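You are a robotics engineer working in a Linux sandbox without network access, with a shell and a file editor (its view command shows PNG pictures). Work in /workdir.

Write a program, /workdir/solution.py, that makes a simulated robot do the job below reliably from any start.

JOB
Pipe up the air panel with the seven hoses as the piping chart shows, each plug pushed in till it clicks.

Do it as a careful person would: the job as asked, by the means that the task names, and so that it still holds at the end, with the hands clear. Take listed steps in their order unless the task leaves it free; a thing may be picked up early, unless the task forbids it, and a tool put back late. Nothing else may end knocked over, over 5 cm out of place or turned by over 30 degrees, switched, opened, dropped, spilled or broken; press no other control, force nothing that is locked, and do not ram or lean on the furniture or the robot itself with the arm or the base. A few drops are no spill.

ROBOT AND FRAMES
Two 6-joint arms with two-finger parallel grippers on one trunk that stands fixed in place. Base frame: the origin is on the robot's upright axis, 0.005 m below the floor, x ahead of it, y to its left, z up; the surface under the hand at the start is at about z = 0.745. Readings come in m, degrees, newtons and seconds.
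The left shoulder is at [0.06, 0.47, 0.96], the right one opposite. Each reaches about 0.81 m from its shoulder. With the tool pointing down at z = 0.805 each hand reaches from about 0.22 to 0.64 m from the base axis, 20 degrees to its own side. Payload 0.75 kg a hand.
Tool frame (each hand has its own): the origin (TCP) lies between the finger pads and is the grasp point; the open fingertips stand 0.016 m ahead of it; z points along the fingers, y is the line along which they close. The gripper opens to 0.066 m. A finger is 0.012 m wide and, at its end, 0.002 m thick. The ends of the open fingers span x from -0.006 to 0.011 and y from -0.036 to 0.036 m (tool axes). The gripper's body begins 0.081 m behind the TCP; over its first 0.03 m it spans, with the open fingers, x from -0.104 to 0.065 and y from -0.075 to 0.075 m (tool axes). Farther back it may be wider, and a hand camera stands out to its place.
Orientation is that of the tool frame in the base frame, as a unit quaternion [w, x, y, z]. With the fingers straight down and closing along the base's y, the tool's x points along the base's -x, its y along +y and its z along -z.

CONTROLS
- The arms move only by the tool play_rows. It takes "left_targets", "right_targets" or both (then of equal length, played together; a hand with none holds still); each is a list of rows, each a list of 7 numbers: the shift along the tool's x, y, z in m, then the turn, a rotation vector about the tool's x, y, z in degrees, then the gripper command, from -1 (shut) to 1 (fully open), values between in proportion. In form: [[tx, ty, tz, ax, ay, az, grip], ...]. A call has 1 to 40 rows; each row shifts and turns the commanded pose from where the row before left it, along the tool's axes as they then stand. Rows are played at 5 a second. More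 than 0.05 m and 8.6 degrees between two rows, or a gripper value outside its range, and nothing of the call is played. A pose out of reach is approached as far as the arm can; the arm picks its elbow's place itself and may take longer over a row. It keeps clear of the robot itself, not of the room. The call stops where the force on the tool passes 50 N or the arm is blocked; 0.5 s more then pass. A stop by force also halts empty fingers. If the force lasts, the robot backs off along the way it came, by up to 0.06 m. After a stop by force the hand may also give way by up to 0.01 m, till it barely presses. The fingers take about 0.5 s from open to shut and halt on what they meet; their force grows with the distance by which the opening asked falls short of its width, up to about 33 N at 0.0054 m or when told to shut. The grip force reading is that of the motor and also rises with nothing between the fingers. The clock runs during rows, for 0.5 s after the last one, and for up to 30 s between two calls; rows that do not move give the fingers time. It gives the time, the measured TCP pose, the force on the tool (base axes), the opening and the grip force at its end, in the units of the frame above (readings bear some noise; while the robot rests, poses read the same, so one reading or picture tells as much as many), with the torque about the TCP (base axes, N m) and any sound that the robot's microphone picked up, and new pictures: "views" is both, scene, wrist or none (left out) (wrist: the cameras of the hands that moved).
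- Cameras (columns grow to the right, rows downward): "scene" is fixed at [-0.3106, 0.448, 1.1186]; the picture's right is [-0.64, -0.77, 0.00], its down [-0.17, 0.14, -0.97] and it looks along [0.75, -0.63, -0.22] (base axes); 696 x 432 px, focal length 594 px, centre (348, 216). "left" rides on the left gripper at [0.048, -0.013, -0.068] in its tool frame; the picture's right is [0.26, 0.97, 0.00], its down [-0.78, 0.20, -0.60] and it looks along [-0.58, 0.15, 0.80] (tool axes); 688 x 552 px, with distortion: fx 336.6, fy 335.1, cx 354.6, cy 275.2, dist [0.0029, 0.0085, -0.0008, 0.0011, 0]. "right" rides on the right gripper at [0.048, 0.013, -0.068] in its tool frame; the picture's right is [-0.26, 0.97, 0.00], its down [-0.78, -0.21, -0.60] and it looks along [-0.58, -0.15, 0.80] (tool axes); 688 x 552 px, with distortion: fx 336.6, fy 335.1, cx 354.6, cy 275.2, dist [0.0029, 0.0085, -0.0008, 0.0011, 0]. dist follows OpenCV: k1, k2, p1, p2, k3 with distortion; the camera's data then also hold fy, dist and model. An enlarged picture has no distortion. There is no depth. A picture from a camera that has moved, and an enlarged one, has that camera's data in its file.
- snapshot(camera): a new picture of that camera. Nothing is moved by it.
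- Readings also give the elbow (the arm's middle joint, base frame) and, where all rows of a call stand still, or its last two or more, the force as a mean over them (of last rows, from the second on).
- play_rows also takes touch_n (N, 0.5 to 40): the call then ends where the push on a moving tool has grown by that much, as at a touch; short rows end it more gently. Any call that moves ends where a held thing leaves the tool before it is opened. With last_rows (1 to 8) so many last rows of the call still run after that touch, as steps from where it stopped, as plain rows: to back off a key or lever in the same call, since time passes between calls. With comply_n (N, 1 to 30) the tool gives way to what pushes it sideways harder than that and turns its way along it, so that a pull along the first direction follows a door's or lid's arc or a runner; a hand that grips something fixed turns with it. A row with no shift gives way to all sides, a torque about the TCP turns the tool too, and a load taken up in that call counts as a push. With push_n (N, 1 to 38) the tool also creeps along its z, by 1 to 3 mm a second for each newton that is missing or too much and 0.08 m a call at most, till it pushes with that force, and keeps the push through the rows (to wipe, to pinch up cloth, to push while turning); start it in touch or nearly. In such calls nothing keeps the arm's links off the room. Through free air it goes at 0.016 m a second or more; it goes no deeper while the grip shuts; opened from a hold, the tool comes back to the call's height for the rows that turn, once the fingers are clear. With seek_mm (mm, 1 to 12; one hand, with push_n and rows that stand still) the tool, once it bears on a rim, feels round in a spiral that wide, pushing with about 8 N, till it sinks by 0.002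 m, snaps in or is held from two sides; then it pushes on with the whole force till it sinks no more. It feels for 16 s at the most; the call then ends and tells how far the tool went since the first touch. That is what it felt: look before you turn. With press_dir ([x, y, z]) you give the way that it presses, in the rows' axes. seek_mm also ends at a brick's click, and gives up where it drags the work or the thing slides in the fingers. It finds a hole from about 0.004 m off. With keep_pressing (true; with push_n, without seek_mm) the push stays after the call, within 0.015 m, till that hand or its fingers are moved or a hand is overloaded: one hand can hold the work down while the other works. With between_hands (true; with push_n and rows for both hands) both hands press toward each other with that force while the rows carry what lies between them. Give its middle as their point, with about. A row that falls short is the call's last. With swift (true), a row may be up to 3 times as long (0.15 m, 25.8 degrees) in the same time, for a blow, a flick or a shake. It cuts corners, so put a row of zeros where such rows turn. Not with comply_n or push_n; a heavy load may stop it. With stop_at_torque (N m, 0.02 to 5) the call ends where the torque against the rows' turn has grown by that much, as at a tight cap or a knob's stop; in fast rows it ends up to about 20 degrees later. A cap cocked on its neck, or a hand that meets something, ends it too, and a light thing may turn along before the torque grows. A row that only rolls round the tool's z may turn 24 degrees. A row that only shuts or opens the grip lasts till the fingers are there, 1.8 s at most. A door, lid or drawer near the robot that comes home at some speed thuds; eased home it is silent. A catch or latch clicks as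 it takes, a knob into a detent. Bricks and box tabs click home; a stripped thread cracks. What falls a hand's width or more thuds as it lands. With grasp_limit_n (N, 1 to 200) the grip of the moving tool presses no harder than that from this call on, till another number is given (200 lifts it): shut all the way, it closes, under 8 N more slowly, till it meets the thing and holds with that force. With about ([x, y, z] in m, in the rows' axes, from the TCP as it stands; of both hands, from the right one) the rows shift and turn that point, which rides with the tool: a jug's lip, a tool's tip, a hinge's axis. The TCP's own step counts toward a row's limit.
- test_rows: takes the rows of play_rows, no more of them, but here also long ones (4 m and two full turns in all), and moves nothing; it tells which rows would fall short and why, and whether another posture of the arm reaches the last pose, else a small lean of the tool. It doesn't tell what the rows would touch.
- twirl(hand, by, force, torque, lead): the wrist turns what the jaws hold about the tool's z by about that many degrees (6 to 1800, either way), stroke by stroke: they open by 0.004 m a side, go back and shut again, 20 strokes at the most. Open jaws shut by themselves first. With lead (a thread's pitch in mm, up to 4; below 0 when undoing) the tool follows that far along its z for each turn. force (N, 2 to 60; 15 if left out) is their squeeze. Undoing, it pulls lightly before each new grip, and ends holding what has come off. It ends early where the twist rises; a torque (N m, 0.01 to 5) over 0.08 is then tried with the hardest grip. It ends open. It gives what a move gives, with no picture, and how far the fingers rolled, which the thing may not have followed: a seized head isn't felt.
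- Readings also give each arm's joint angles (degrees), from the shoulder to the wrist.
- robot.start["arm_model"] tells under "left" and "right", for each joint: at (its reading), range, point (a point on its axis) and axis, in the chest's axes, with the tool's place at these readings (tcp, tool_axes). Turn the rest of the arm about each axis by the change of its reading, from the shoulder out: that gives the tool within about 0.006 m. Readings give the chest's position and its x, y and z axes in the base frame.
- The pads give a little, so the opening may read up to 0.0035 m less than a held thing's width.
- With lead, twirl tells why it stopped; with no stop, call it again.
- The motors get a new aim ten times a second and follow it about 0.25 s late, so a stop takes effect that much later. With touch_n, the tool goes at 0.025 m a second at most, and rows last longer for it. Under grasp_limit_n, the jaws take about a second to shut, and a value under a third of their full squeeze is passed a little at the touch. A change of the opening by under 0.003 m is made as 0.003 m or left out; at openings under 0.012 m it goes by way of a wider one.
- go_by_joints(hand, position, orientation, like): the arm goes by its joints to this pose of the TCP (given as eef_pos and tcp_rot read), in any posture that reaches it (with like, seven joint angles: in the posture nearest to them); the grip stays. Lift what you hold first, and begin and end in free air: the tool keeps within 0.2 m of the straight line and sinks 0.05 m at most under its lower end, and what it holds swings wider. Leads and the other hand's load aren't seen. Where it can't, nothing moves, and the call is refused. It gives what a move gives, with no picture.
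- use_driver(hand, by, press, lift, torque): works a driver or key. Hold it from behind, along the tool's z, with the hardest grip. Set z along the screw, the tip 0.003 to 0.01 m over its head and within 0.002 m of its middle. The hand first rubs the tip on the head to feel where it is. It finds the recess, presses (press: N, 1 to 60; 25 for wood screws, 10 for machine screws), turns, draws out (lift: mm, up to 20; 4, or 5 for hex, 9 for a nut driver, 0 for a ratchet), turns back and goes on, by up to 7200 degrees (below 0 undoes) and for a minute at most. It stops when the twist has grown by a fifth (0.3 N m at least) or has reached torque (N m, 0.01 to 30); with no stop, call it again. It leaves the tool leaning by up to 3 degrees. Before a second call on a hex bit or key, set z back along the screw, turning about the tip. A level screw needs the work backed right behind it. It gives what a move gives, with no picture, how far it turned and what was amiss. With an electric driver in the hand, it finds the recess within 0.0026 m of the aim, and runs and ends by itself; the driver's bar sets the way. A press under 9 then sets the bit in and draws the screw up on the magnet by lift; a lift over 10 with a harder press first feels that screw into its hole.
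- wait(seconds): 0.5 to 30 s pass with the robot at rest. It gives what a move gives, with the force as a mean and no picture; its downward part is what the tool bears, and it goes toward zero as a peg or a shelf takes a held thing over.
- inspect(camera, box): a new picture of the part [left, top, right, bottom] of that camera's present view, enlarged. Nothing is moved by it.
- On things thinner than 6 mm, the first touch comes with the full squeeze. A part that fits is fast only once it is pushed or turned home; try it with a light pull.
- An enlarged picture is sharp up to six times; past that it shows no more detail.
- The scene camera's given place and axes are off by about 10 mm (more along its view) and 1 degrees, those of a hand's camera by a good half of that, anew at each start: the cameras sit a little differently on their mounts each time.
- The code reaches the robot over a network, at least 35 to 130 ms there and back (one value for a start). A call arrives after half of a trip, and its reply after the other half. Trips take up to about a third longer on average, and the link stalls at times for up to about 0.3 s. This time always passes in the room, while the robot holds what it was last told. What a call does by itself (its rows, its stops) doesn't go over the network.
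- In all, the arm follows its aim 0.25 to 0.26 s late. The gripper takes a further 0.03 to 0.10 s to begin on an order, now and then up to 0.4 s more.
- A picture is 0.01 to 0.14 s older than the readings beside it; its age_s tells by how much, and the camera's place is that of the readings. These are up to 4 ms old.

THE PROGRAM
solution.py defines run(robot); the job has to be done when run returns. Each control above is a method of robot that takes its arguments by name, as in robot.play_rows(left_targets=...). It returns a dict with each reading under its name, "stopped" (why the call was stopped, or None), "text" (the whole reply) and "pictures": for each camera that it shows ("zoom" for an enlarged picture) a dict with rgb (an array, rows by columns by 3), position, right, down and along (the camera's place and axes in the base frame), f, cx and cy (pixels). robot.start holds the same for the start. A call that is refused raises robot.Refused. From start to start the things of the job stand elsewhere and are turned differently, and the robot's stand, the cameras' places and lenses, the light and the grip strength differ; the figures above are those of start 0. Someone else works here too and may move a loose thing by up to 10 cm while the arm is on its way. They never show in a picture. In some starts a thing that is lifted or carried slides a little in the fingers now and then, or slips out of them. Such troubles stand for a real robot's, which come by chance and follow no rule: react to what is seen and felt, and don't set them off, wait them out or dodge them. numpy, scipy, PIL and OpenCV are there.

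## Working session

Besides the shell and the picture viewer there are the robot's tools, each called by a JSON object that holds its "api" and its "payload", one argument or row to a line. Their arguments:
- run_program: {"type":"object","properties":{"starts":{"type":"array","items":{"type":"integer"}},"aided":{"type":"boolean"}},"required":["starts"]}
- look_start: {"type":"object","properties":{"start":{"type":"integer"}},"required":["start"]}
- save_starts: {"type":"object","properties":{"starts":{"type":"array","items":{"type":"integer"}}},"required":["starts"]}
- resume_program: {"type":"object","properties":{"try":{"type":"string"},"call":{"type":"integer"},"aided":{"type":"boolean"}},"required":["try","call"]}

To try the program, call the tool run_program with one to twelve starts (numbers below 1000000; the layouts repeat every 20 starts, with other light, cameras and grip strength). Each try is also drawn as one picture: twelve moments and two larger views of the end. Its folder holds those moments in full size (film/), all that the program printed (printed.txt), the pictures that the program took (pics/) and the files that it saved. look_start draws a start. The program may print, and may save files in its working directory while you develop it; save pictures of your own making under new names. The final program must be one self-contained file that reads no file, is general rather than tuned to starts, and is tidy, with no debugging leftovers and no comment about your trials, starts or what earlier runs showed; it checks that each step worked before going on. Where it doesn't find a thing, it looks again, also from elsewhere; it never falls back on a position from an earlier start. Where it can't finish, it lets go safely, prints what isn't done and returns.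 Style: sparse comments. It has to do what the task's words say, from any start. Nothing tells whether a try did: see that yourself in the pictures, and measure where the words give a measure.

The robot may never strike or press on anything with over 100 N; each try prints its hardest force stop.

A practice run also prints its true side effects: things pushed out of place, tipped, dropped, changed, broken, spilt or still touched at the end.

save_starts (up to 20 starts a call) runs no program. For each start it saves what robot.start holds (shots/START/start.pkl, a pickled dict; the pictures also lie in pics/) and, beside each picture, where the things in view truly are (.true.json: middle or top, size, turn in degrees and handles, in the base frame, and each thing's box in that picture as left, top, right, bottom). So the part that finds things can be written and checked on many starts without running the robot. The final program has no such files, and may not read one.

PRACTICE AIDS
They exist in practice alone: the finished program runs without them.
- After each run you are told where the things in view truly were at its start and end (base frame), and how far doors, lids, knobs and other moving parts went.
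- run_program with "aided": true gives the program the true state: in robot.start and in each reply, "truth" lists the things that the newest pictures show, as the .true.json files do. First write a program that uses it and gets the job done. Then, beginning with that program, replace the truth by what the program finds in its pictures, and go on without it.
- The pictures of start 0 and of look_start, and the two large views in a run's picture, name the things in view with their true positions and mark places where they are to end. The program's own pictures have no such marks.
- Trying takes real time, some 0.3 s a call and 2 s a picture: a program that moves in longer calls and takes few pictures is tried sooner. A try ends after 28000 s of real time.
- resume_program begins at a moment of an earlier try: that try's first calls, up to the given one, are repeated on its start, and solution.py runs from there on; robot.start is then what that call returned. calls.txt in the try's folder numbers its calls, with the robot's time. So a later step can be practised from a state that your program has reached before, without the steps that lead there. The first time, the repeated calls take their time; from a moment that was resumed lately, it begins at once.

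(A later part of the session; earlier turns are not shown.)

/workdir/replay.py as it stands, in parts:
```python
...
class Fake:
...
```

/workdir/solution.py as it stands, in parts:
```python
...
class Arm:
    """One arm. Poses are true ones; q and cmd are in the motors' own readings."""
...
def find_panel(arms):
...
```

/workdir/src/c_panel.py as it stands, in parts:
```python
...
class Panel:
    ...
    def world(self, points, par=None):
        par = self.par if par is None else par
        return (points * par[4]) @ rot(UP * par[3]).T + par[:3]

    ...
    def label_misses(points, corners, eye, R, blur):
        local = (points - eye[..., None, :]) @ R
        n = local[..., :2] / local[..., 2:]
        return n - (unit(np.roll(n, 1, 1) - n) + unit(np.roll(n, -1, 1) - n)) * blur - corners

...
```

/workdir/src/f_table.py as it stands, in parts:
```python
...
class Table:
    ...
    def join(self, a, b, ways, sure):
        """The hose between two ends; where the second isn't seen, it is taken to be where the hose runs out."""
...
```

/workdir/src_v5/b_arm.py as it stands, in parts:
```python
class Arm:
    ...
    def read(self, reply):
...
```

```bash
cd /workdir && cat src/y_dbg.py src/dev.py; cat src/z_e4.py | head -50; cat replay.py; cat sm.sh; ls runs/029_start609/pics | head -80 | tr '\n' ' '
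```

```text
STEPS, GUESS = [0, 0], {}
def note(*a, **k):
    with open('dbg.txt', 'a') as f: print(*a, **k, file=f)
def draw(view, name):
    if not hasattr(view, 'dbg'): return
    im = view.rgb[..., ::-1].copy()
    for u in view.dbg[0]: cv2.circle(im, tuple(np.clip(u, -999, 9999).round().astype(int)), 1, (0, 0, 255), -1)
    for u in view.dbg[1]: cv2.circle(im, tuple(np.clip(u, -999, 9999).round().astype(int)), 1, (0, 255, 0), -1)
    STEPS[1] += 1
    cv2.imwrite('d%02d_%d%s.jpg' % (STEPS[0], STEPS[1], name), im)
def snap(job):
    STEPS[0] += 1; STEPS[1] = 0; GUESS.clear()
    cv2.imwrite('map%02d.png' % STEPS[0], map_picture(job.table))
def show(job, hose, step):
    cv2.imwrite('map%02d.png' % STEPS[0], map_picture(job.table, step))
    head = 'STEP %d %.0f call %d' % (STEPS[0], ROBOT.t, ROBOT.n)
    if isinstance(step, Shift):
        note(head, 'shift', hose.colour, hose.ports, step.arm.name, 'plug' if step.plug else 'hose', (step.point[:2] * 1000).round(), '->', (step.target[:2] * 1000).round(), step.height)
    else:
        note(head, 'connect', hose.colour, (step.plug.centre[:2] * 1000).round(), round(np.degrees(step.plug.angle)), 'to', step.port, step.arm.name, step.pitch, step.roll, 'sure %.0f' % min(99, hose.sure))


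import pickle, traceback, time
np.set_printoptions(suppress=True, linewidth=220, precision=2)


class Logged:
    def __init__(s, robot):
        s._r = robot; s.start = robot.start; s.Refused = robot.Refused; s.t = 0; s.n = 0; s.put('start', {}, robot.start)

    def put(s, name, k, r):
        if type(s._r).__name__ == 'Fake': return
        r = {**r, 'pictures': {h: {**p, 'rgb': cv2.imencode('.png', p['rgb'], [cv2.IMWRITE_PNG_COMPRESSION, 1])[1]} for h, p in r.get('pictures', {}).items()}}
        with open('log.pkl', 'ab') as f: pickle.dump((name, k, r), f)

    def __getattr__(s, name):
        def f(**k):
            r = getattr(s._r, name)(**k)
            s.put(name, k, r); s.n += 1
            s.t = r.get('time_s', s.t)
            return r
        return f


def run(robot):
    global ROBOT
    ROBOT = robot = Logged(robot)
    t = time.time()
    try:
        main(robot)
    except Exception:
        print(traceback.format_exc())
    import resource
    note('END real', round(time.time() - t), 'MB', resource.getrusage(0).ru_maxrss // 1000)


def main(robot):
    arms = [Arm(robot, "left"), Arm(robot, "right")]
    arms[0].other, arms[1].other = arms[::-1]
    job = Job(arms, *find_panel(arms))
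    P = job.planner
    orig = Planner.holds
    Planner.holds = lambda self, hose: [h for h in orig(self, hose) if h[-1] == STEM_R]
    for n in range(4):
        job.look(); snap(job)
        hose = P.assign()[2 * n]
        P.shifts = [(hose.colour, SLEEVE_R)] * 15
        step = P.shift(hose, [], [0, -1])[0]
        P.shifts = []
        if step is None:
            note('none'); continue
        note('radius', step.radius)
        try:
            job.do(hose, step)
        except Trouble as t:
            note('TROUBLE', t); job.clear_hands()
    job.look(); snap(job)
import pickle,sys,cv2,numpy as np,glob
def load(run):
    d=sorted(glob.glob(f'/workdir/runs/{run}*'))[0]
    f=open(d+'/log.pkl','rb'); out=[]
    while True:
        try: x=pickle.load(f)
        except Exception: return out
        out+=x if isinstance(x,list) else [x]
def full(r):
    return {**r,'pictures':{h:{**p,'rgb':cv2.imdecode(p['rgb'],1)} for h,p in r['pictures'].items()}}
class End(BaseException): pass
class Fake:
    replay=True
    class Refused(Exception): pass
    def __init__(s,run,stop=None):
        s.log=load(run);s.start=full(s.log[0][2]);s.i=0;s.stop=stop or len(s.log)
    def __getattr__(s,name):
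        def f(**k):
            s.i+=1
            if s.i>=s.stop: raise End()
            n,k0,r=s.log[s.i]
            if n!=name or [a for a in k if 'targets' in a]!=[a for a in k0 if 'targets' in a]: print('DIVERGED at',s.i,n,name); raise End()
            return full(r)
        return f
if __name__=='__main__':
    g={};exec(open(sys.argv[2] if len(sys.argv)>2 else '/workdir/solution.py').read(),g)
    try: g['run'](Fake(sys.argv[1]))
    except End: pass
for d in runs/$1_start*; do f=$d/dbg.txt; echo "${d#runs/}: shifts $(grep -c '^STEP.*shift' $f) connects $(grep -c '^STEP.*connect' $f) press $(grep -c '^STEP.*press' $f) clicks $(grep -c click $f) pecks $(grep -c peck $f) $(grep -h END $f)"; grep -E '^(STEP|TROUBLE|GONE)' $f | sed -E 's/ +/ /g; s/\[ /[/g; s/STEP //; s/ sure 99//; s/ [0-9.]+ call / c/' | awk '/AGAIN/{print "   "$0} /^(TROUBLE|GONE)/{print "   "p" => "$0} {p=$0}' | sed "s/\['', ''\]//" | cut -c1-170; done
000_left.json 000_left.png 000_right.json 000_right.png 000_scene.json 000_scene.png 001_left.json 001_left.png 002_left.json 002_left.png 005_left.json 005_left.png 006_left.json 006_left.png 007_right.json 007_right.png 009_right.json 009_right.png 012_right.json 012_right.png 013_right.json 013_right.png 016_right.json 016_right.png 017_right.json 017_right.png 020_right.json 020_right.png 021_right.json 021_right.png 023_right.json 023_right.png 024_right.json 024_right.png 025_right.json 025_right.png 027_right.json 027_right.png 028_right.json 028_right.png 032_left.json 032_left.png 033_left.json 033_left.png 036_left.json 036_left.png 037_left.json 037_left.png 039_left.json 039_left.png 040_left.json 040_left.png 042_left.json 042_left.png 043_left.json 043_left.png 045_left.json 045_left.png 046_left.json 046_left.png 047_left.json 047_left.png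 048_left.json 048_left.png 050_left.json 050_left.png 051_left.json 051_left.png 052_left.json 052_left.png 053_left.json 053_left.png 055_left.json 055_left.png 056_left.json 056_left.png 057_left.json 057_left.png 058_left.json 058_left.png 
```

View /workdir/runs/029_start609/film.png

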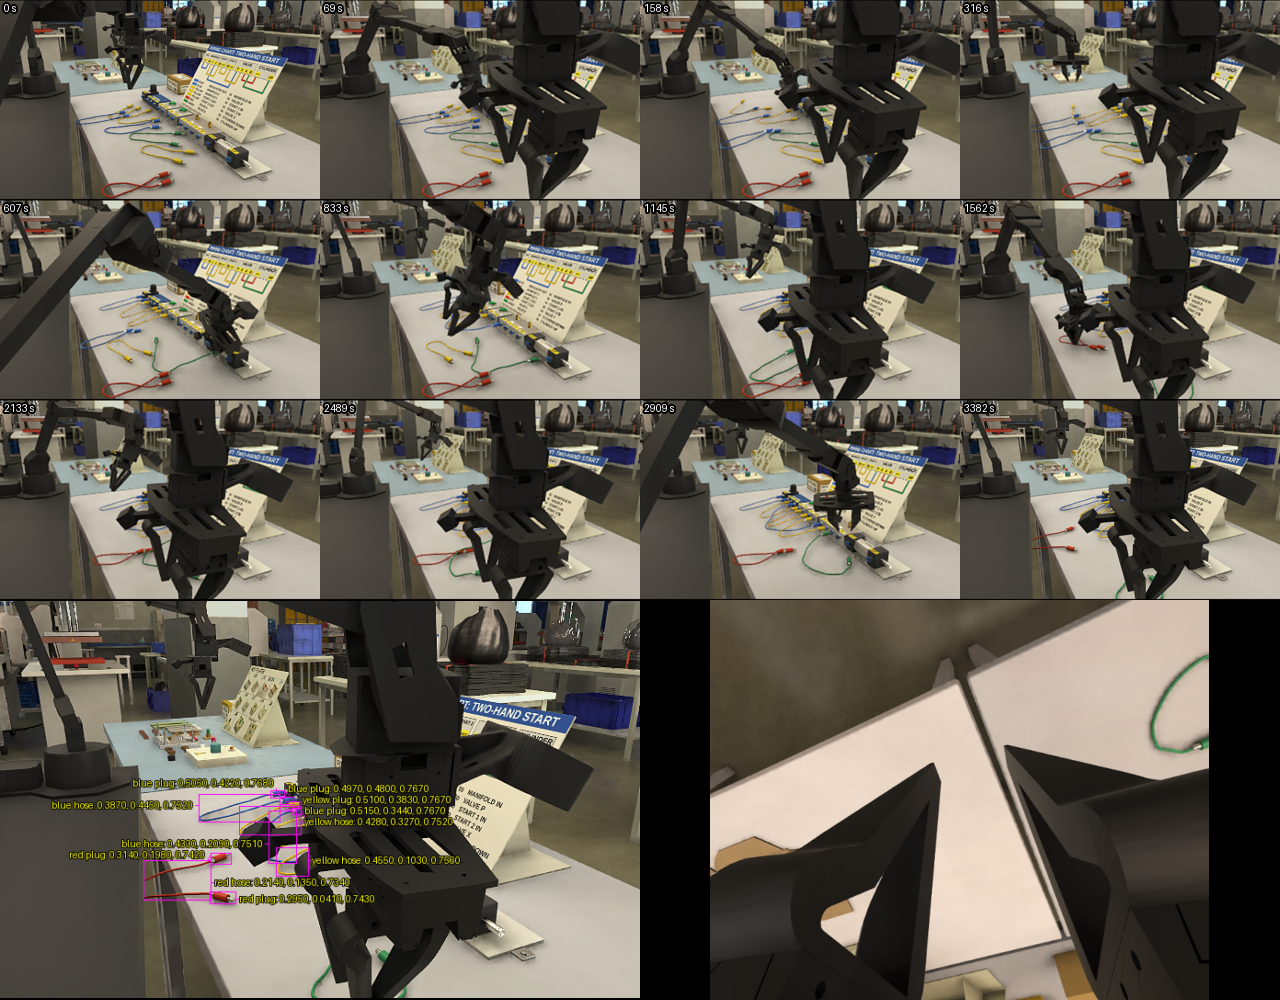

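```bash
cd /workdir && ls runs/029_start609/pics | grep zoom.png | wc -l; cat mont.py; head -5 runs/029_start609/calls.txt | cut -c1-200; python mont.py /tmp/m.png 8 190 $(ls runs/029_start609/pics/*zoom.png | sort -V | head -64); cat runs/029_start609/pics/000_left.json
```

```text
87
import sys,cv2,numpy as np
def mont(ims,out,cols=3,w=None):
    ims=[cv2.imread(i) if isinstance(i,str) else i for i in ims]
    if w: ims=[cv2.resize(i,(w,int(i.shape[0]*w/i.shape[1])),interpolation=cv2.INTER_AREA) for i in ims]
    H=max(i.shape[0] for i in ims);W=max(i.shape[1] for i in ims)
    n=(len(ims)+cols-1)//cols
    M=np.zeros((n*H,cols*W,3),np.uint8)
    for k,i in enumerate(ims):
        M[k//cols*H:k//cols*H+i.shape[0],k%cols*W:k%cols*W+i.shape[1]]=i
    cv2.imwrite(out,M)
if __name__=='__main__':
    mont(sys.argv[4:],sys.argv[1],int(sys.argv[2]),int(sys.argv[3]) or None)
1 1.6 s play_rows
2 3.4 s play_rows
3 7.5 s play_rows
4 9.3 s play_rows
5 10.9 s play_rows
{"position": [0.3479, 0.3988, 1.0846], "right": [-0.2572, 0.9663, 0.011], "down": [0.7886, 0.2032, 0.5804], "along": [0.5585, 0.158, -0.8143], "f": 336.6, "cx": 354.6, "cy": 275.2, "fy": 335.1, "dist": [0.0029, 0.0085, -0.0008, 0.0011, 0], "model": "radial", "age_s": 0.031}
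```

View /tmp/m.png

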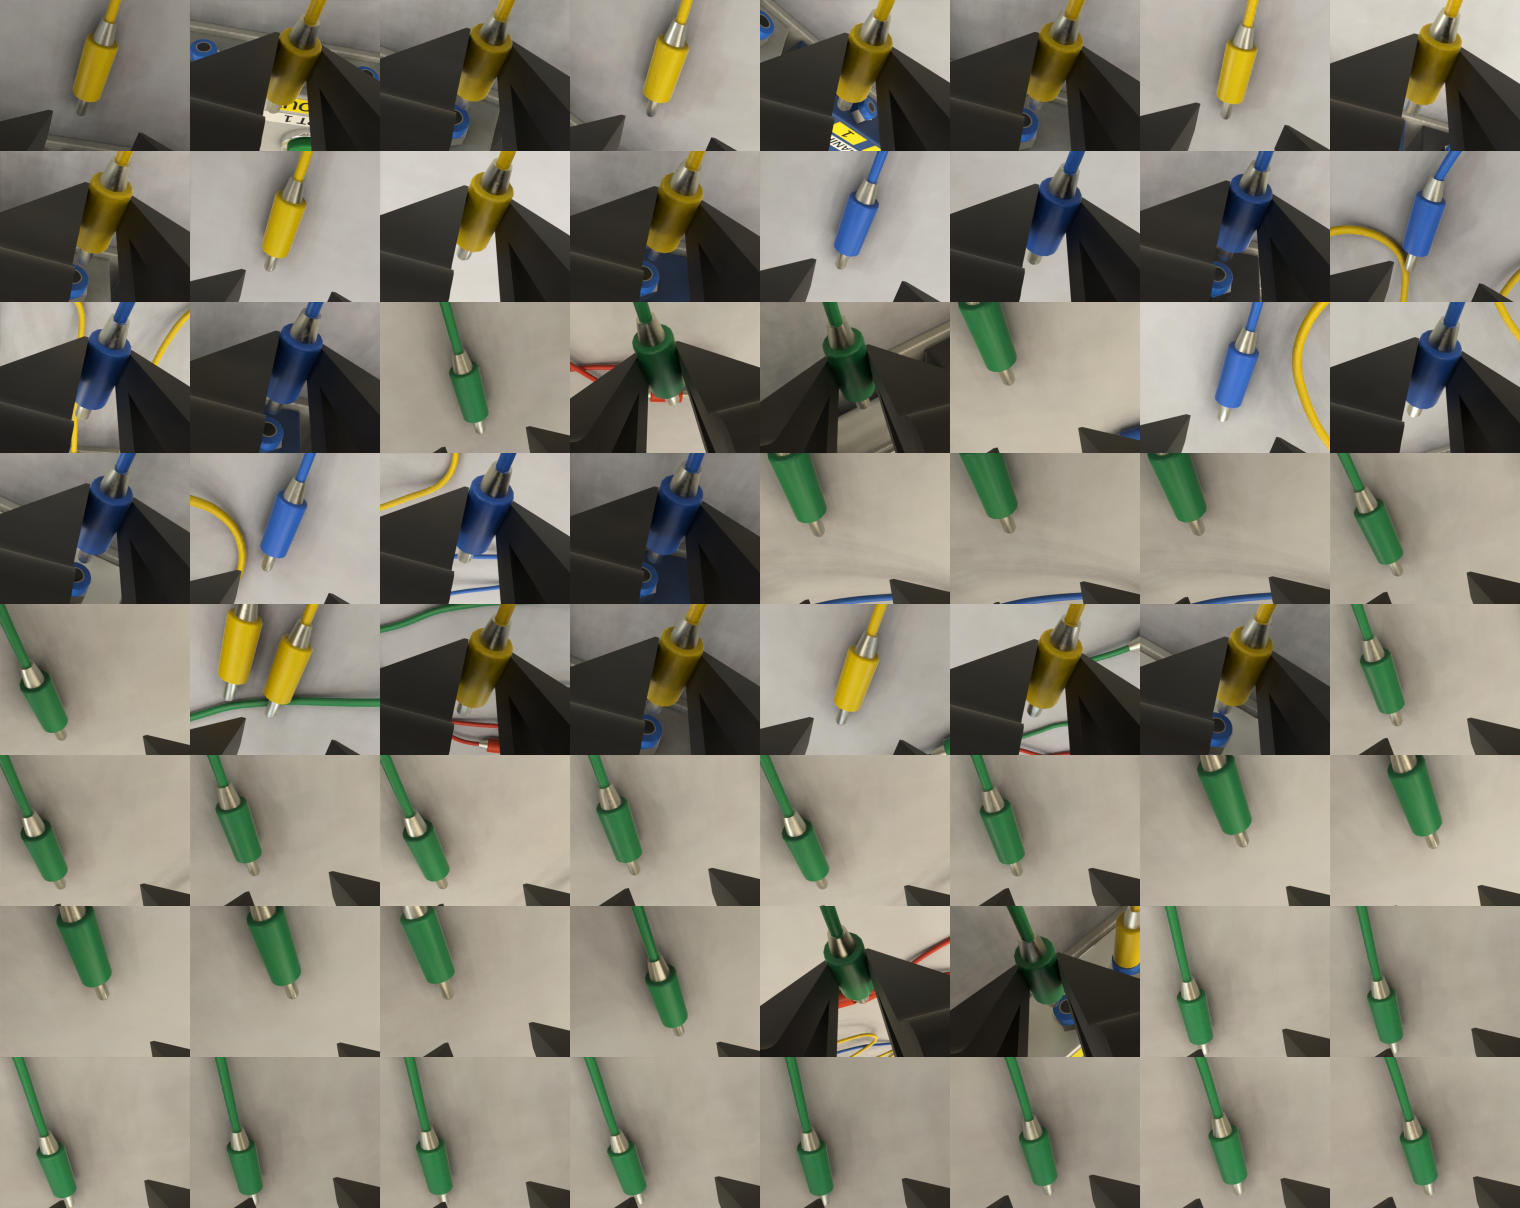

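```bash
cd /workdir && cp solution.py final_v5.py && cat > src/z_cal.py <<'EOF'


def main(robot):
    arms = [Arm(robot, "left"), Arm(robot, "right")]
    arms[0].other, arms[1].other = arms[::-1]
    panel, survey = find_panel(arms)
    print('panel', panel.par * [1000, 1000, 1000, 57.3, 100])
    for arm in arms:
        print(arm.name, arm.par / Arm.SPREAD)
        print([(list(map(int, v.ids)), len(v.quads)) for v in panel.views if v.arm is arm])
EOF
cat src/y_res.py | head -20; cat src/[a-j]_*.py src/y_dbg.py src/y_map.py src/z_cal.py src/dev.py > solution.py
```

```text
def restore(robot, name='res.pkl'):
    import pickle
    class U(pickle.Unpickler):
        def find_class(s, mod, n):
            return globals()[n] if mod == 'sol' else super().find_class(mod, n)
    objs = U(open('/workdir/' + name, 'rb')).load()
    for a in objs['Job'].arms: a.robot = robot
    return objs
```

{"api": "run_program", "payload": {
  "starts": [609,811]
}}

```text
start 609: the program ran to its end; ended at 84 s after 43 calls; force stops 0; side effects: none; picture: runs/030_start609/film.png
truly, at the start (base frame, m): blue hose middle [0.379, 0.189, 0.739]; blue plug middle [0.505, 0.217, 0.743], turned -84.0 degrees; blue plug middle [0.483, 0.16, 0.743], turned -96.0 degrees; blue hose middle [0.279, 0.32, 0.739]; blue plug middle [0.39, 0.356, 0.743], turned -80.0 degrees; blue plug middle [0.399, 0.31, 0.743], turned -82.0 degrees; yellow hose middle [0.378, 0.353, 0.739]; yellow plug middle [0.438, 0.426, 0.743], turned -54.0 degrees; yellow plug middle [0.466, 0.387, 0.743], turned -54.0 degrees; yellow hose middle [0.435, -0.017, 0.739]; yellow plug middle [0.527, -0.06, 0.743], turned -118.0 degrees; yellow plug middle [0.471, -0.1, 0.743], turned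 -141.0 degrees; yellow hose middle [0.413, 0.274, 0.739]; yellow plug middle [0.502, 0.337, 0.743], turned -64.0 degrees; yellow plug middle [0.5, 0.238, 0.743], turned -88.0 degrees; red hose middle [0.311, -0.171, 0.74]
truly, at the end (base frame, m): blue hose middle [0.379, 0.189, 0.739]; blue plug middle [0.505, 0.217, 0.743], turned -84.0 degrees; blue plug middle [0.483, 0.16, 0.743], turned -96.0 degrees; blue hose middle [0.279, 0.32, 0.739]; blue plug middle [0.39, 0.356, 0.743], turned -80.0 degrees; blue plug middle [0.399, 0.31, 0.743], turned -82.0 degrees; yellow hose middle [0.378, 0.353, 0.739]; yellow plug middle [0.438, 0.426, 0.743], turned -54.0 degrees; yellow plug middle [0.466, 0.387, 0.743], turned -54.0 degrees; yellow hose middle [0.435, -0.017, 0.739]; yellow plug middle [0.471, -0.1, 0.743], turned -141.0 degrees; yellow hose middle [0.413, 0.274, 0.739]; yellow plug middle [0.502, 0.337, 0.743], turned -64.0 degrees; yellow plug middle [0.5, 0.238, 0.743], turned -88.0 degrees; red hose middle [0.311, -0.171, 0.74]; red plug middle [0.404, -0.184, 0.742], turned -79.0 degrees
panel [529.85 480.97 788.99   7.66 102.47]
left [-0.42 -0.74  0.1   0.68 -0.64 -1.13  0.    0.01  1.21  0.55  0.4   1.18 -0.34 -0.59 -0.08  0.05  0.84 -0.05  0.22]
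[([0, 1, 2, 3], 7), ([0, 1, 2, 3, 4, 5, 6], 10), ([3, 4, 5, 6, 7, 8, 9], 12), ([6, 7, 8, 9, 10, 11, 12], 9), ([0, 3], 5), ([4, 3, 2, 1, 0], 8), ([4, 5], 4), ([1, 2, 3, 4, 5, 6, 7, 8], 8), ([12, 11, 10, 9, 8], 8), ([8, 9, 10, 11], 7), ([10, 11, 13], 4), ([9, 10, 11, 13], 4), ([8, 9, 10], 4), ([8, 9, 12], 4), ([6, 7], 5), ([6, 7], 2), ([5], 2), ([4, 5], 3), ([2, 3], 3), ([1, 2, 3], 3), ([1, 2], 3), ([0], 4)]
right [-0.32  0.38 -1.31  0.82 -0.23  0.4  -0.   -0.55  2.04  1.62  0.69  0.    0.48 -0.4  -1.12 -0.3   1.26 -0.58  0.76]
[([], 0), ([], 1), ([], 4), ([12], 6), ([13], 2), ([13], 3), ([9, 8, 7, 6], 6), ([11, 10, 9, 8, 7], 6), ([12, 11, 10, 9, 8], 6), ([13, 11], 2)]

start 811: the program ran to its end; ended at 83 s after 45 calls; force stops 0; side effects: none; picture: runs/030_start811/film.png
truly, at the start (base frame, m): blue hose middle [0.373, -0.055, 0.742]; blue plug middle [0.488, -0.066, 0.745], turned -104.0 degrees; blue plug middle [0.477, -0.112, 0.745], turned -105.0 degrees; blue hose middle [0.408, 0.16, 0.741]; blue plug middle [0.519, 0.152, 0.745], turned -120.0 degrees; blue plug middle [0.519, 0.112, 0.745], turned -97.0 degrees; yellow hose middle [0.391, 0.306, 0.741]; yellow plug middle [0.478, 0.307, 0.745], turned -131.0 degrees; yellow plug middle [0.459, 0.223, 0.745], turned -130.0 degrees; yellow hose middle [0.346, -0.163, 0.742]; yellow plug middle [0.416, -0.188, 0.745], turned -156.0 degrees; yellow plug middle [0.406, -0.251, 0.745], turned -143.0 degrees; yellow hose middle [0.415, -0.031, 0.741]; yellow plug middle [0.456, 0.048, 0.745], turned -52.0 degrees; yellow plug middle [0.52, -0.015, 0.745], turned -84.0 degrees; red hose middle [0.435, -0.337, 0.741]
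truly, at the end (base frame, m): blue hose middle [0.373, -0.055, 0.742]; blue plug middle [0.488, -0.066, 0.745], turned -104.0 degrees; blue plug middle [0.477, -0.112, 0.745], turned -105.0 degrees; blue hose middle [0.408, 0.16, 0.741]; blue plug middle [0.519, 0.152, 0.745], turned -120.0 degrees; blue plug middle [0.519, 0.112, 0.745], turned -97.0 degrees; yellow hose middle [0.391, 0.306, 0.741]; yellow plug middle [0.478, 0.307, 0.745], turned -131.0 degrees; yellow plug middle [0.459, 0.223, 0.745], turned -130.0 degrees; yellow plug middle [0.406, -0.251, 0.745], turned -143.0 degrees; yellow hose middle [0.415, -0.031, 0.741]; yellow plug middle [0.456, 0.048, 0.745], turned -52.0 degrees; yellow plug middle [0.52, -0.015, 0.745], turned -84.0 degrees; red hose middle [0.435, -0.337, 0.741]; red plug middle [0.534, -0.365, 0.745], turned -115.0 degrees; green hose middle [0.437, -0.134, 0.741]
panel [555.3  227.16 787.44   4.13  97.56]
left [ 0.02  0.37 -1.22 -0.07  0.42  0.62 -0.   -0.52  2.61  0.17 -0.03 -0.35 -0.36 -1.04 -0.78 -0.42  0.38  0.05  0.51]
[([0, 1, 2, 3, 4, 5, 6], 10), ([0, 1, 2, 3], 6), ([0], 2), ([], 0), ([0, 3], 2), ([3, 2, 1], 3), ([0, 1, 2, 3, 4, 5], 6), ([7, 6, 5, 4], 7), ([4, 5, 6, 11], 9), ([6, 7, 9, 10, 11], 7), ([4, 5, 8, 9, 10], 6), ([4, 5, 7, 8], 5), ([2, 3, 6, 7], 5), ([1, 2, 3, 6], 4), ([1, 2, 5], 4), ([0], 1)]
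right [ 0.27 -0.21 -0.74 -0.65  0.58  0.1   0.    0.05  1.49  0.09 -0.42 -0.12 -0.29 -0.74 -0.19 -0.27  0.2   0.45  0.5 ]
[([13], 2), ([13, 12, 11, 10, 9], 8), ([12, 11, 10, 9, 8, 7, 6], 10), ([11, 10, 9, 8, 7, 6, 5, 4, 3], 9), ([13], 1), ([10, 11, 12, 13], 5), ([13, 12, 11, 10, 9, 8, 7], 7), ([4, 5, 6, 7], 7), ([8, 7, 6, 5], 8), ([6, 5, 4, 2, 1], 5), ([7, 6, 3], 5), ([8, 7, 6, 4], 5), ([12, 9, 8], 4), ([10, 9, 8], 4), ([11, 10, 9], 3), ([12, 11, 10], 3), ([12], 2), ([13], 1)]
```

```bash
cd /workdir && cat runs/030_start609/dbg.txt runs/030_start811/dbg.txt; sort runs/029_start811/printed.txt | uniq -c | sort -rn | head -5; python mont.py /tmp/m.png 8 190 $(ls runs/029_start811/pics/*zoom.png | sort -V | head -72);  python mont.py /tmp/m2.png 4 380 $(ls runs/030_start609/pics/*right.png | sort -V | head -16)
```

```text
  pinch [0.0118, 0.0118]
  tips right [ 4.68 -2.06 -6.86] [0.12 0.25 0.82]
  pinch [0.0122, 0.0122]
  tips left [-0.48 -0.83 -2.38] [0.12 0.32 0.6 ]
END real 76 MB 182
  pinch [0.0123, 0.0123]
  tips right [-0.06  0.81 -4.05] [0.11 0.22 0.47]
  pinch [0.012, 0.012]
  tips left [ 1.13 -1.5   1.21] [0.09 0.21 1.85]
END real 79 MB 178
      4 Trying again: the plug sits askew in the fingers
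      4 Trying again: the plug isn't seen in the fingers
      3 Trying again: the plug isn't where it was
      1 Clicked home: the yellow hose from START 2 OUT to VALVE X
      1 Clicked home: the yellow hose from START 1 OUT to START 2 IN
```

View /tmp/m2.png

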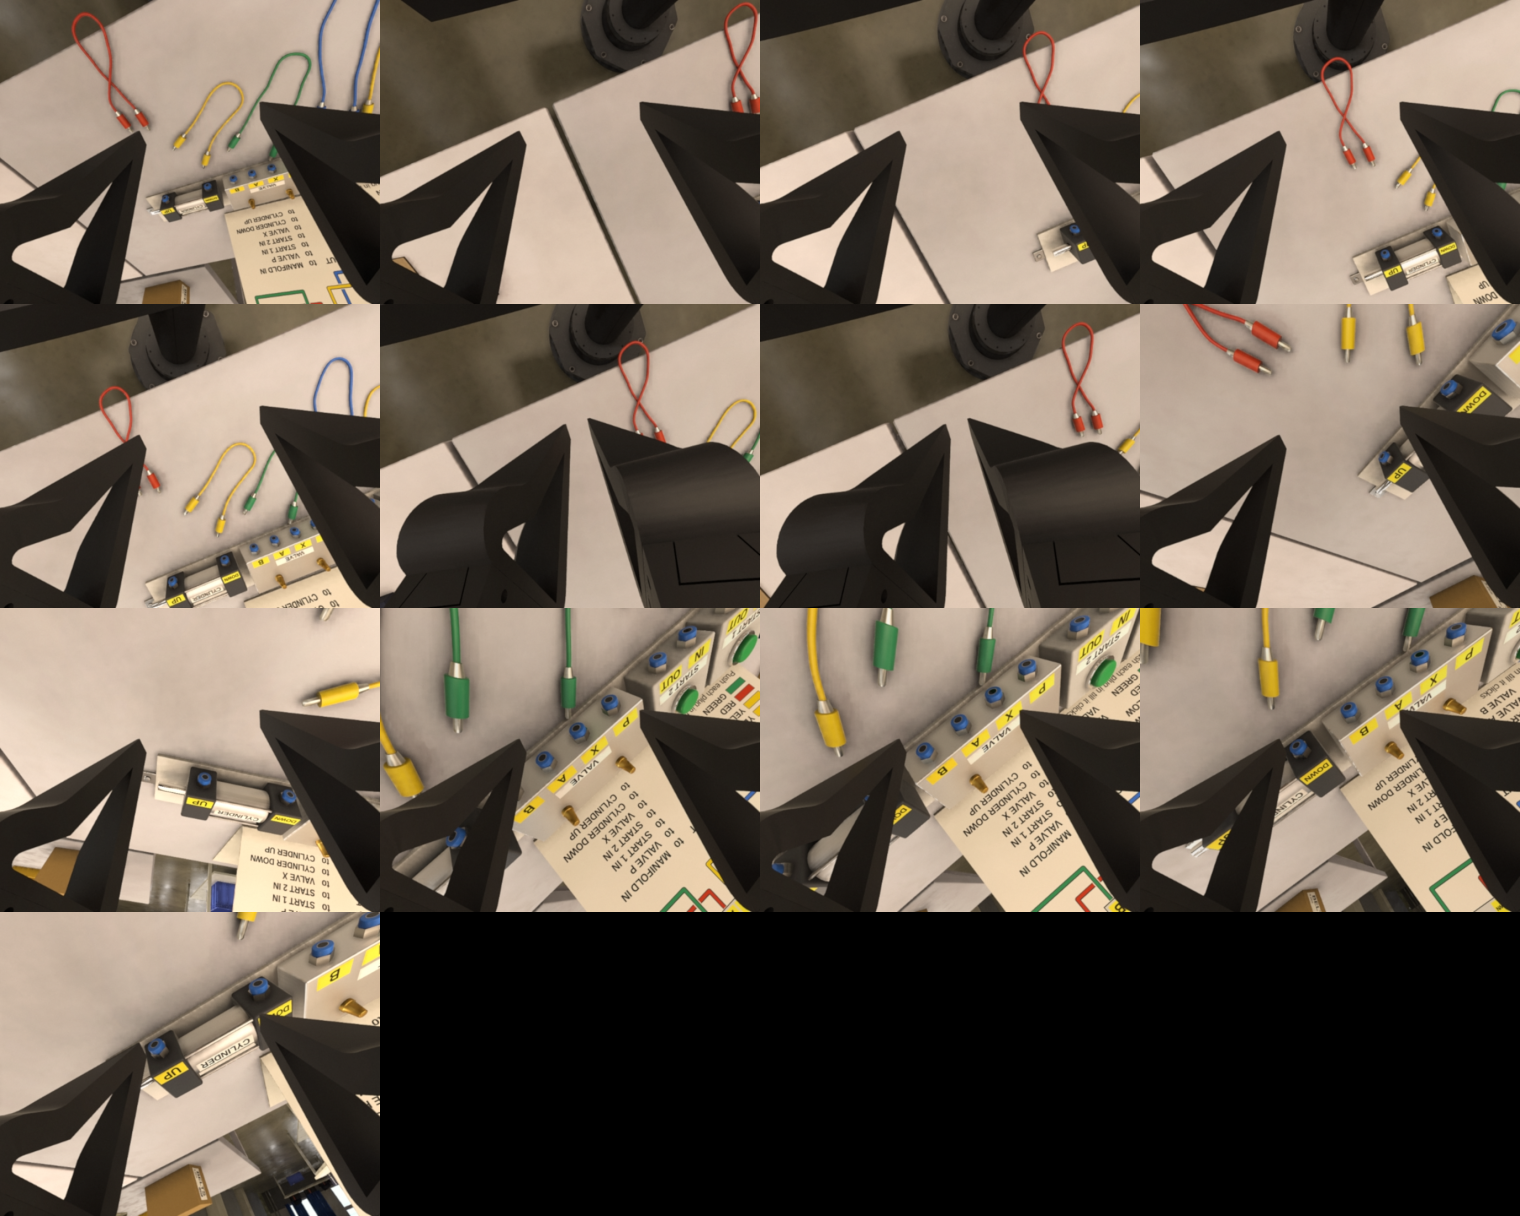

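View /tmp/m.png

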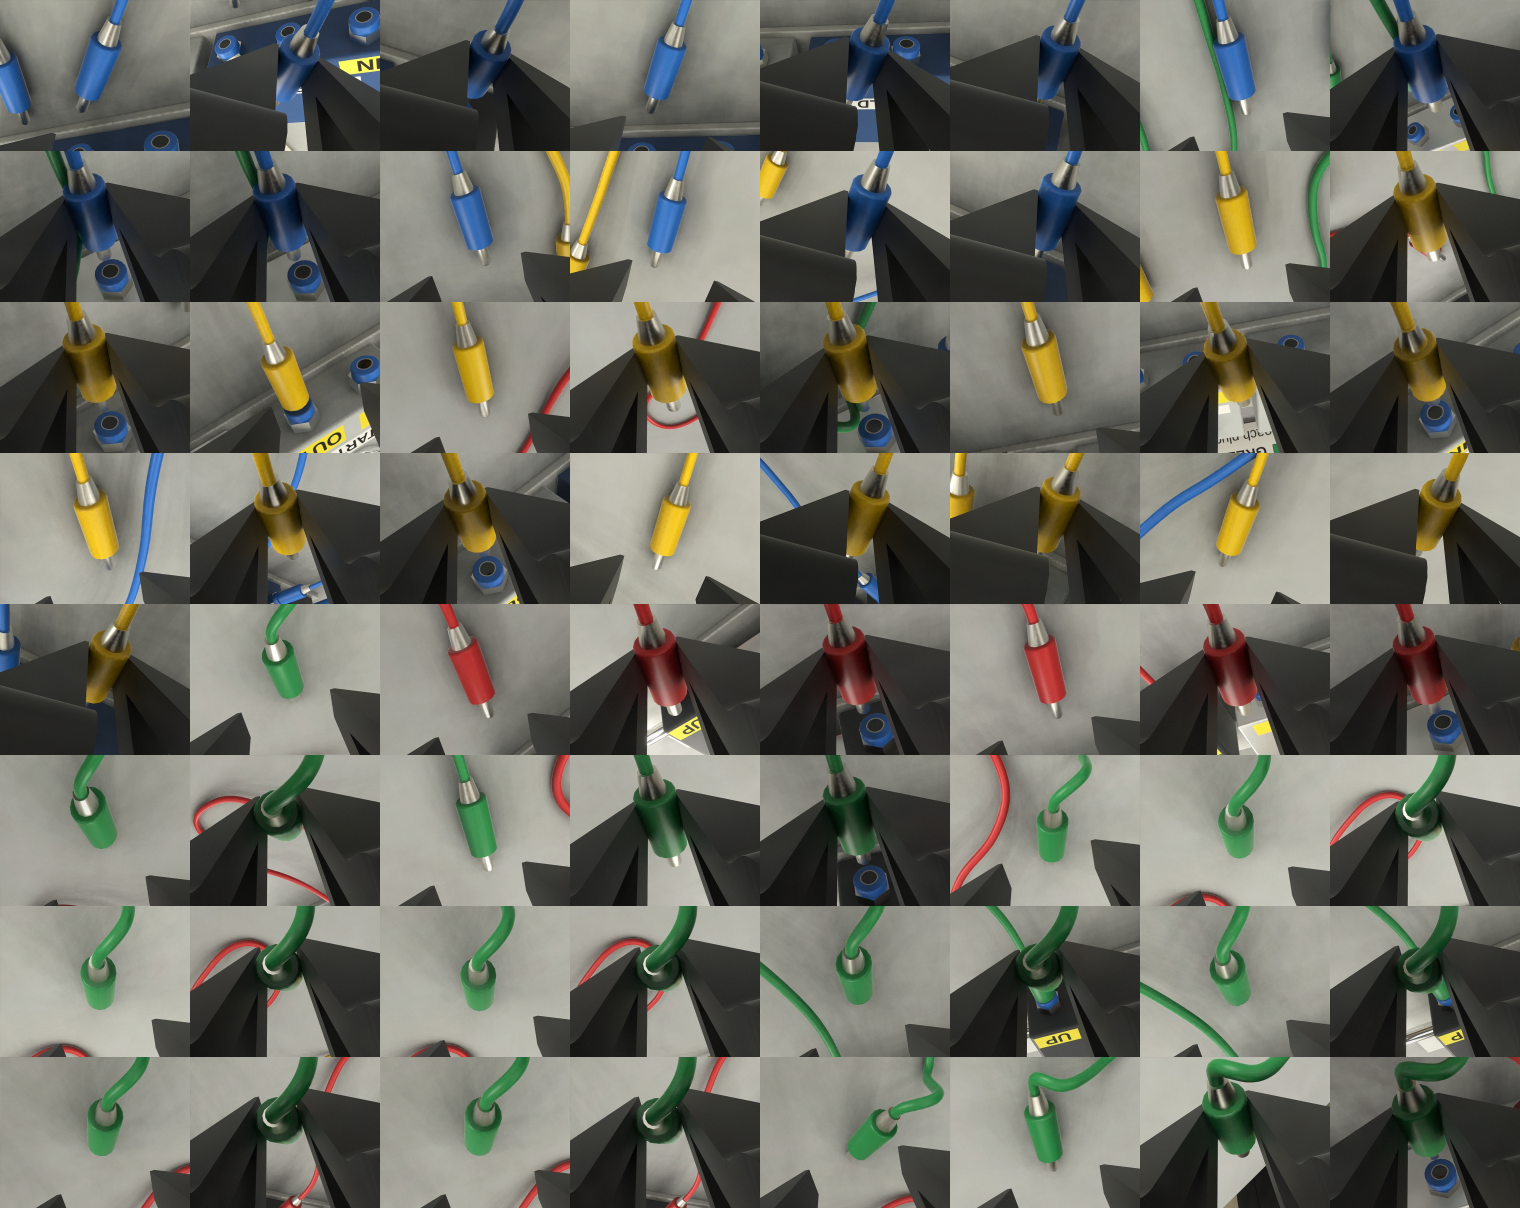

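```bash
cd /workdir && cat > t_c2.py <<'EOF'
import sys, numpy as np
from replay import *
src=''.join(open(f).read() for f in sorted(glob.glob('src/[a-j]_*.py'))+['src/y_dbg.py','src/y_map.py','src/z_cal.py','src/dev.py'])
g={};exec(src,g)
import os; os.chdir('/workdir/tmp')
P=g['Panel'];of=P.fit
def fit(s):
    r=of(s)
    print('fit',round(r,2),s.par*[1000,1000,1000,57.3,100])
    for arm in s.arms:
        if arm.name!=sys.argv[2]: continue
        print('  ',arm.name,arm.par/g['Arm'].SPREAD)
        o=[]
        for v in s.views:
            if v.arm is arm:
                e=336*s.label_misses(s.world(g['LABELS'])[v.ids],v.corners,v.eye,v.R,0) if len(v.ids) else np.zeros(1)
                o.append('%s/%d %.1f'%(list(map(int,v.ids)),len(v.quads or []),np.abs(e).max()))
        print('  ',' | '.join(o))
    return r
P.fit=fit
try: g['run'](Fake(sys.argv[1]))
except End: pass
EOF
python t_c2.py 030_start609 right
```

```text
fit 0.7 [538.38 458.5  789.88   1.42 102.66]
   right [0. 0. 0. 0. 0. 0. 0. 0. 0. 0. 0. 0. 0. 0. 0. 0. 0. 0. 0.]
   []/0 0.0 | []/1 0.0 | []/4 0.0 | []/6 0.0
fit 0.55 [509.63 485.24 792.77   8.51 100.41]
   right [0. 0. 0. 0. 0. 0. 0. 0. 0. 0. 0. 0. 0. 0. 0. 0. 0. 0. 0.]
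   []/0 0.0 | []/1 0.0 | []/4 0.0 | []/6 0.0 | []/2 0.0 | []/3 0.0
fit 0.56 [508.77 491.06 792.9    9.27 100.36]
   right [0. 0. 0. 0. 0. 0. 0. 0. 0. 0. 0. 0. 0. 0. 0. 0. 0. 0. 0.]
   []/0 0.0 | []/1 0.0 | []/4 0.0 | []/6 0.0 | []/2 0.0 | []/3 0.0
fit 0.62 [525.46 488.02 781.86   8.67 102.3 ]
   right [0. 0. 0. 0. 0. 0. 0. 0. 0. 0. 0. 0. 0. 0. 0. 0. 0. 0. 0.]
   []/0 0.0 | []/1 0.0 | []/4 0.0 | []/6 0.0 | []/2 0.0 | []/3 0.0 | []/6 0.0 | []/6 0.0 | []/6 0.0 | []/2 0.0
fit 0.64 [531.   476.78 783.54   7.24 103.11]
   right [0. 0. 0. 0. 0. 0. 0. 0. 0. 0. 0. 0. 0. 0. 0. 0. 0. 0. 0.]
   []/0 0.0 | []/1 0.0 | []/4 0.0 | []/6 0.0 | []/2 0.0 | []/3 0.0 | []/6 0.0 | []/6 0.0 | []/6 0.0 | []/2 0.0
fit 0.62 [529.26 474.48 788.95   6.91 102.43]
   right [0. 0. 0. 0. 0. 0. 0. 0. 0. 0. 0. 0. 0. 0. 0. 0. 0. 0. 0.]
   []/0 0.0 | []/1 0.0 | []/4 0.0 | []/6 0.0 | []/2 0.0 | []/3 0.0 | []/6 0.0 | []/6 0.0 | []/6 0.0 | []/2 0.0
fit 0.56 [529.34 473.57 789.07   6.81 102.45]
   right [-0.36 -0.18 -0.08  0.99  0.31  0.93 -0.   -0.17 -0.03  0.01  0.   -0.    0.63 -0.25 -0.99  0.44  0.22 -0.21  0.7 ]
   []/0 0.0 | []/1 0.0 | []/4 0.0 | []/6 0.0 | [13]/2 0.5 | []/3 0.0 | []/6 0.0 | []/6 0.0 | []/6 0.0 | []/2 0.0
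fit 0.56 [529.85 480.97 788.99   7.66 102.47]
   right [-0.32  0.38 -1.31  0.82 -0.23  0.4  -0.   -0.55  2.04  1.62  0.69  0.    0.48 -0.4  -1.12 -0.3   1.26 -0.58  0.76]
   []/0 0.0 | []/1 0.0 | []/4 0.0 | [12]/6 1.5 | [13]/2 1.3 | [13]/3 0.9 | [9, 8, 7, 6]/6 2.5 | [11, 10, 9, 8, 7]/6 1.4 | [12, 11, 10, 9, 8]/6 1.9 | [13, 11]/2 3.0
panel [529.85 480.97 788.99   7.66 102.47]
left [-0.42 -0.74  0.1   0.68 -0.64 -1.13  0.    0.01  1.21  0.55  0.4   1.18 -0.34 -0.59 -0.08  0.05  0.84 -0.05  0.22]
[([0, 1, 2, 3], 7), ([0, 1, 2, 3, 4, 5, 6], 10), ([3, 4, 5, 6, 7, 8, 9], 12), ([6, 7, 8, 9, 10, 11, 12], 9), ([0, 3], 5), ([4, 3, 2, 1, 0], 8), ([4, 5], 4), ([1, 2, 3, 4, 5, 6, 7, 8], 8), ([12, 11, 10, 9, 8], 8), ([8, 9, 10, 11], 7), ([10, 11, 13], 4), ([9, 10, 11, 13], 4), ([8, 9, 10], 4), ([8, 9, 12], 4), ([6, 7], 5), ([6, 7], 2), ([5], 2), ([4, 5], 3), ([2, 3], 3), ([1, 2, 3], 3), ([1, 2], 3), ([0], 4)]
right [-0.32  0.38 -1.31  0.82 -0.23  0.4  -0.   -0.55  2.04  1.62  0.69  0.    0.48 -0.4  -1.12 -0.3   1.26 -0.58  0.76]
[([], 0), ([], 1), ([], 4), ([12], 6), ([13], 2), ([13], 3), ([9, 8, 7, 6], 6), ([11, 10, 9, 8, 7], 6), ([12, 11, 10, 9, 8], 6), ([13, 11], 2)]
```

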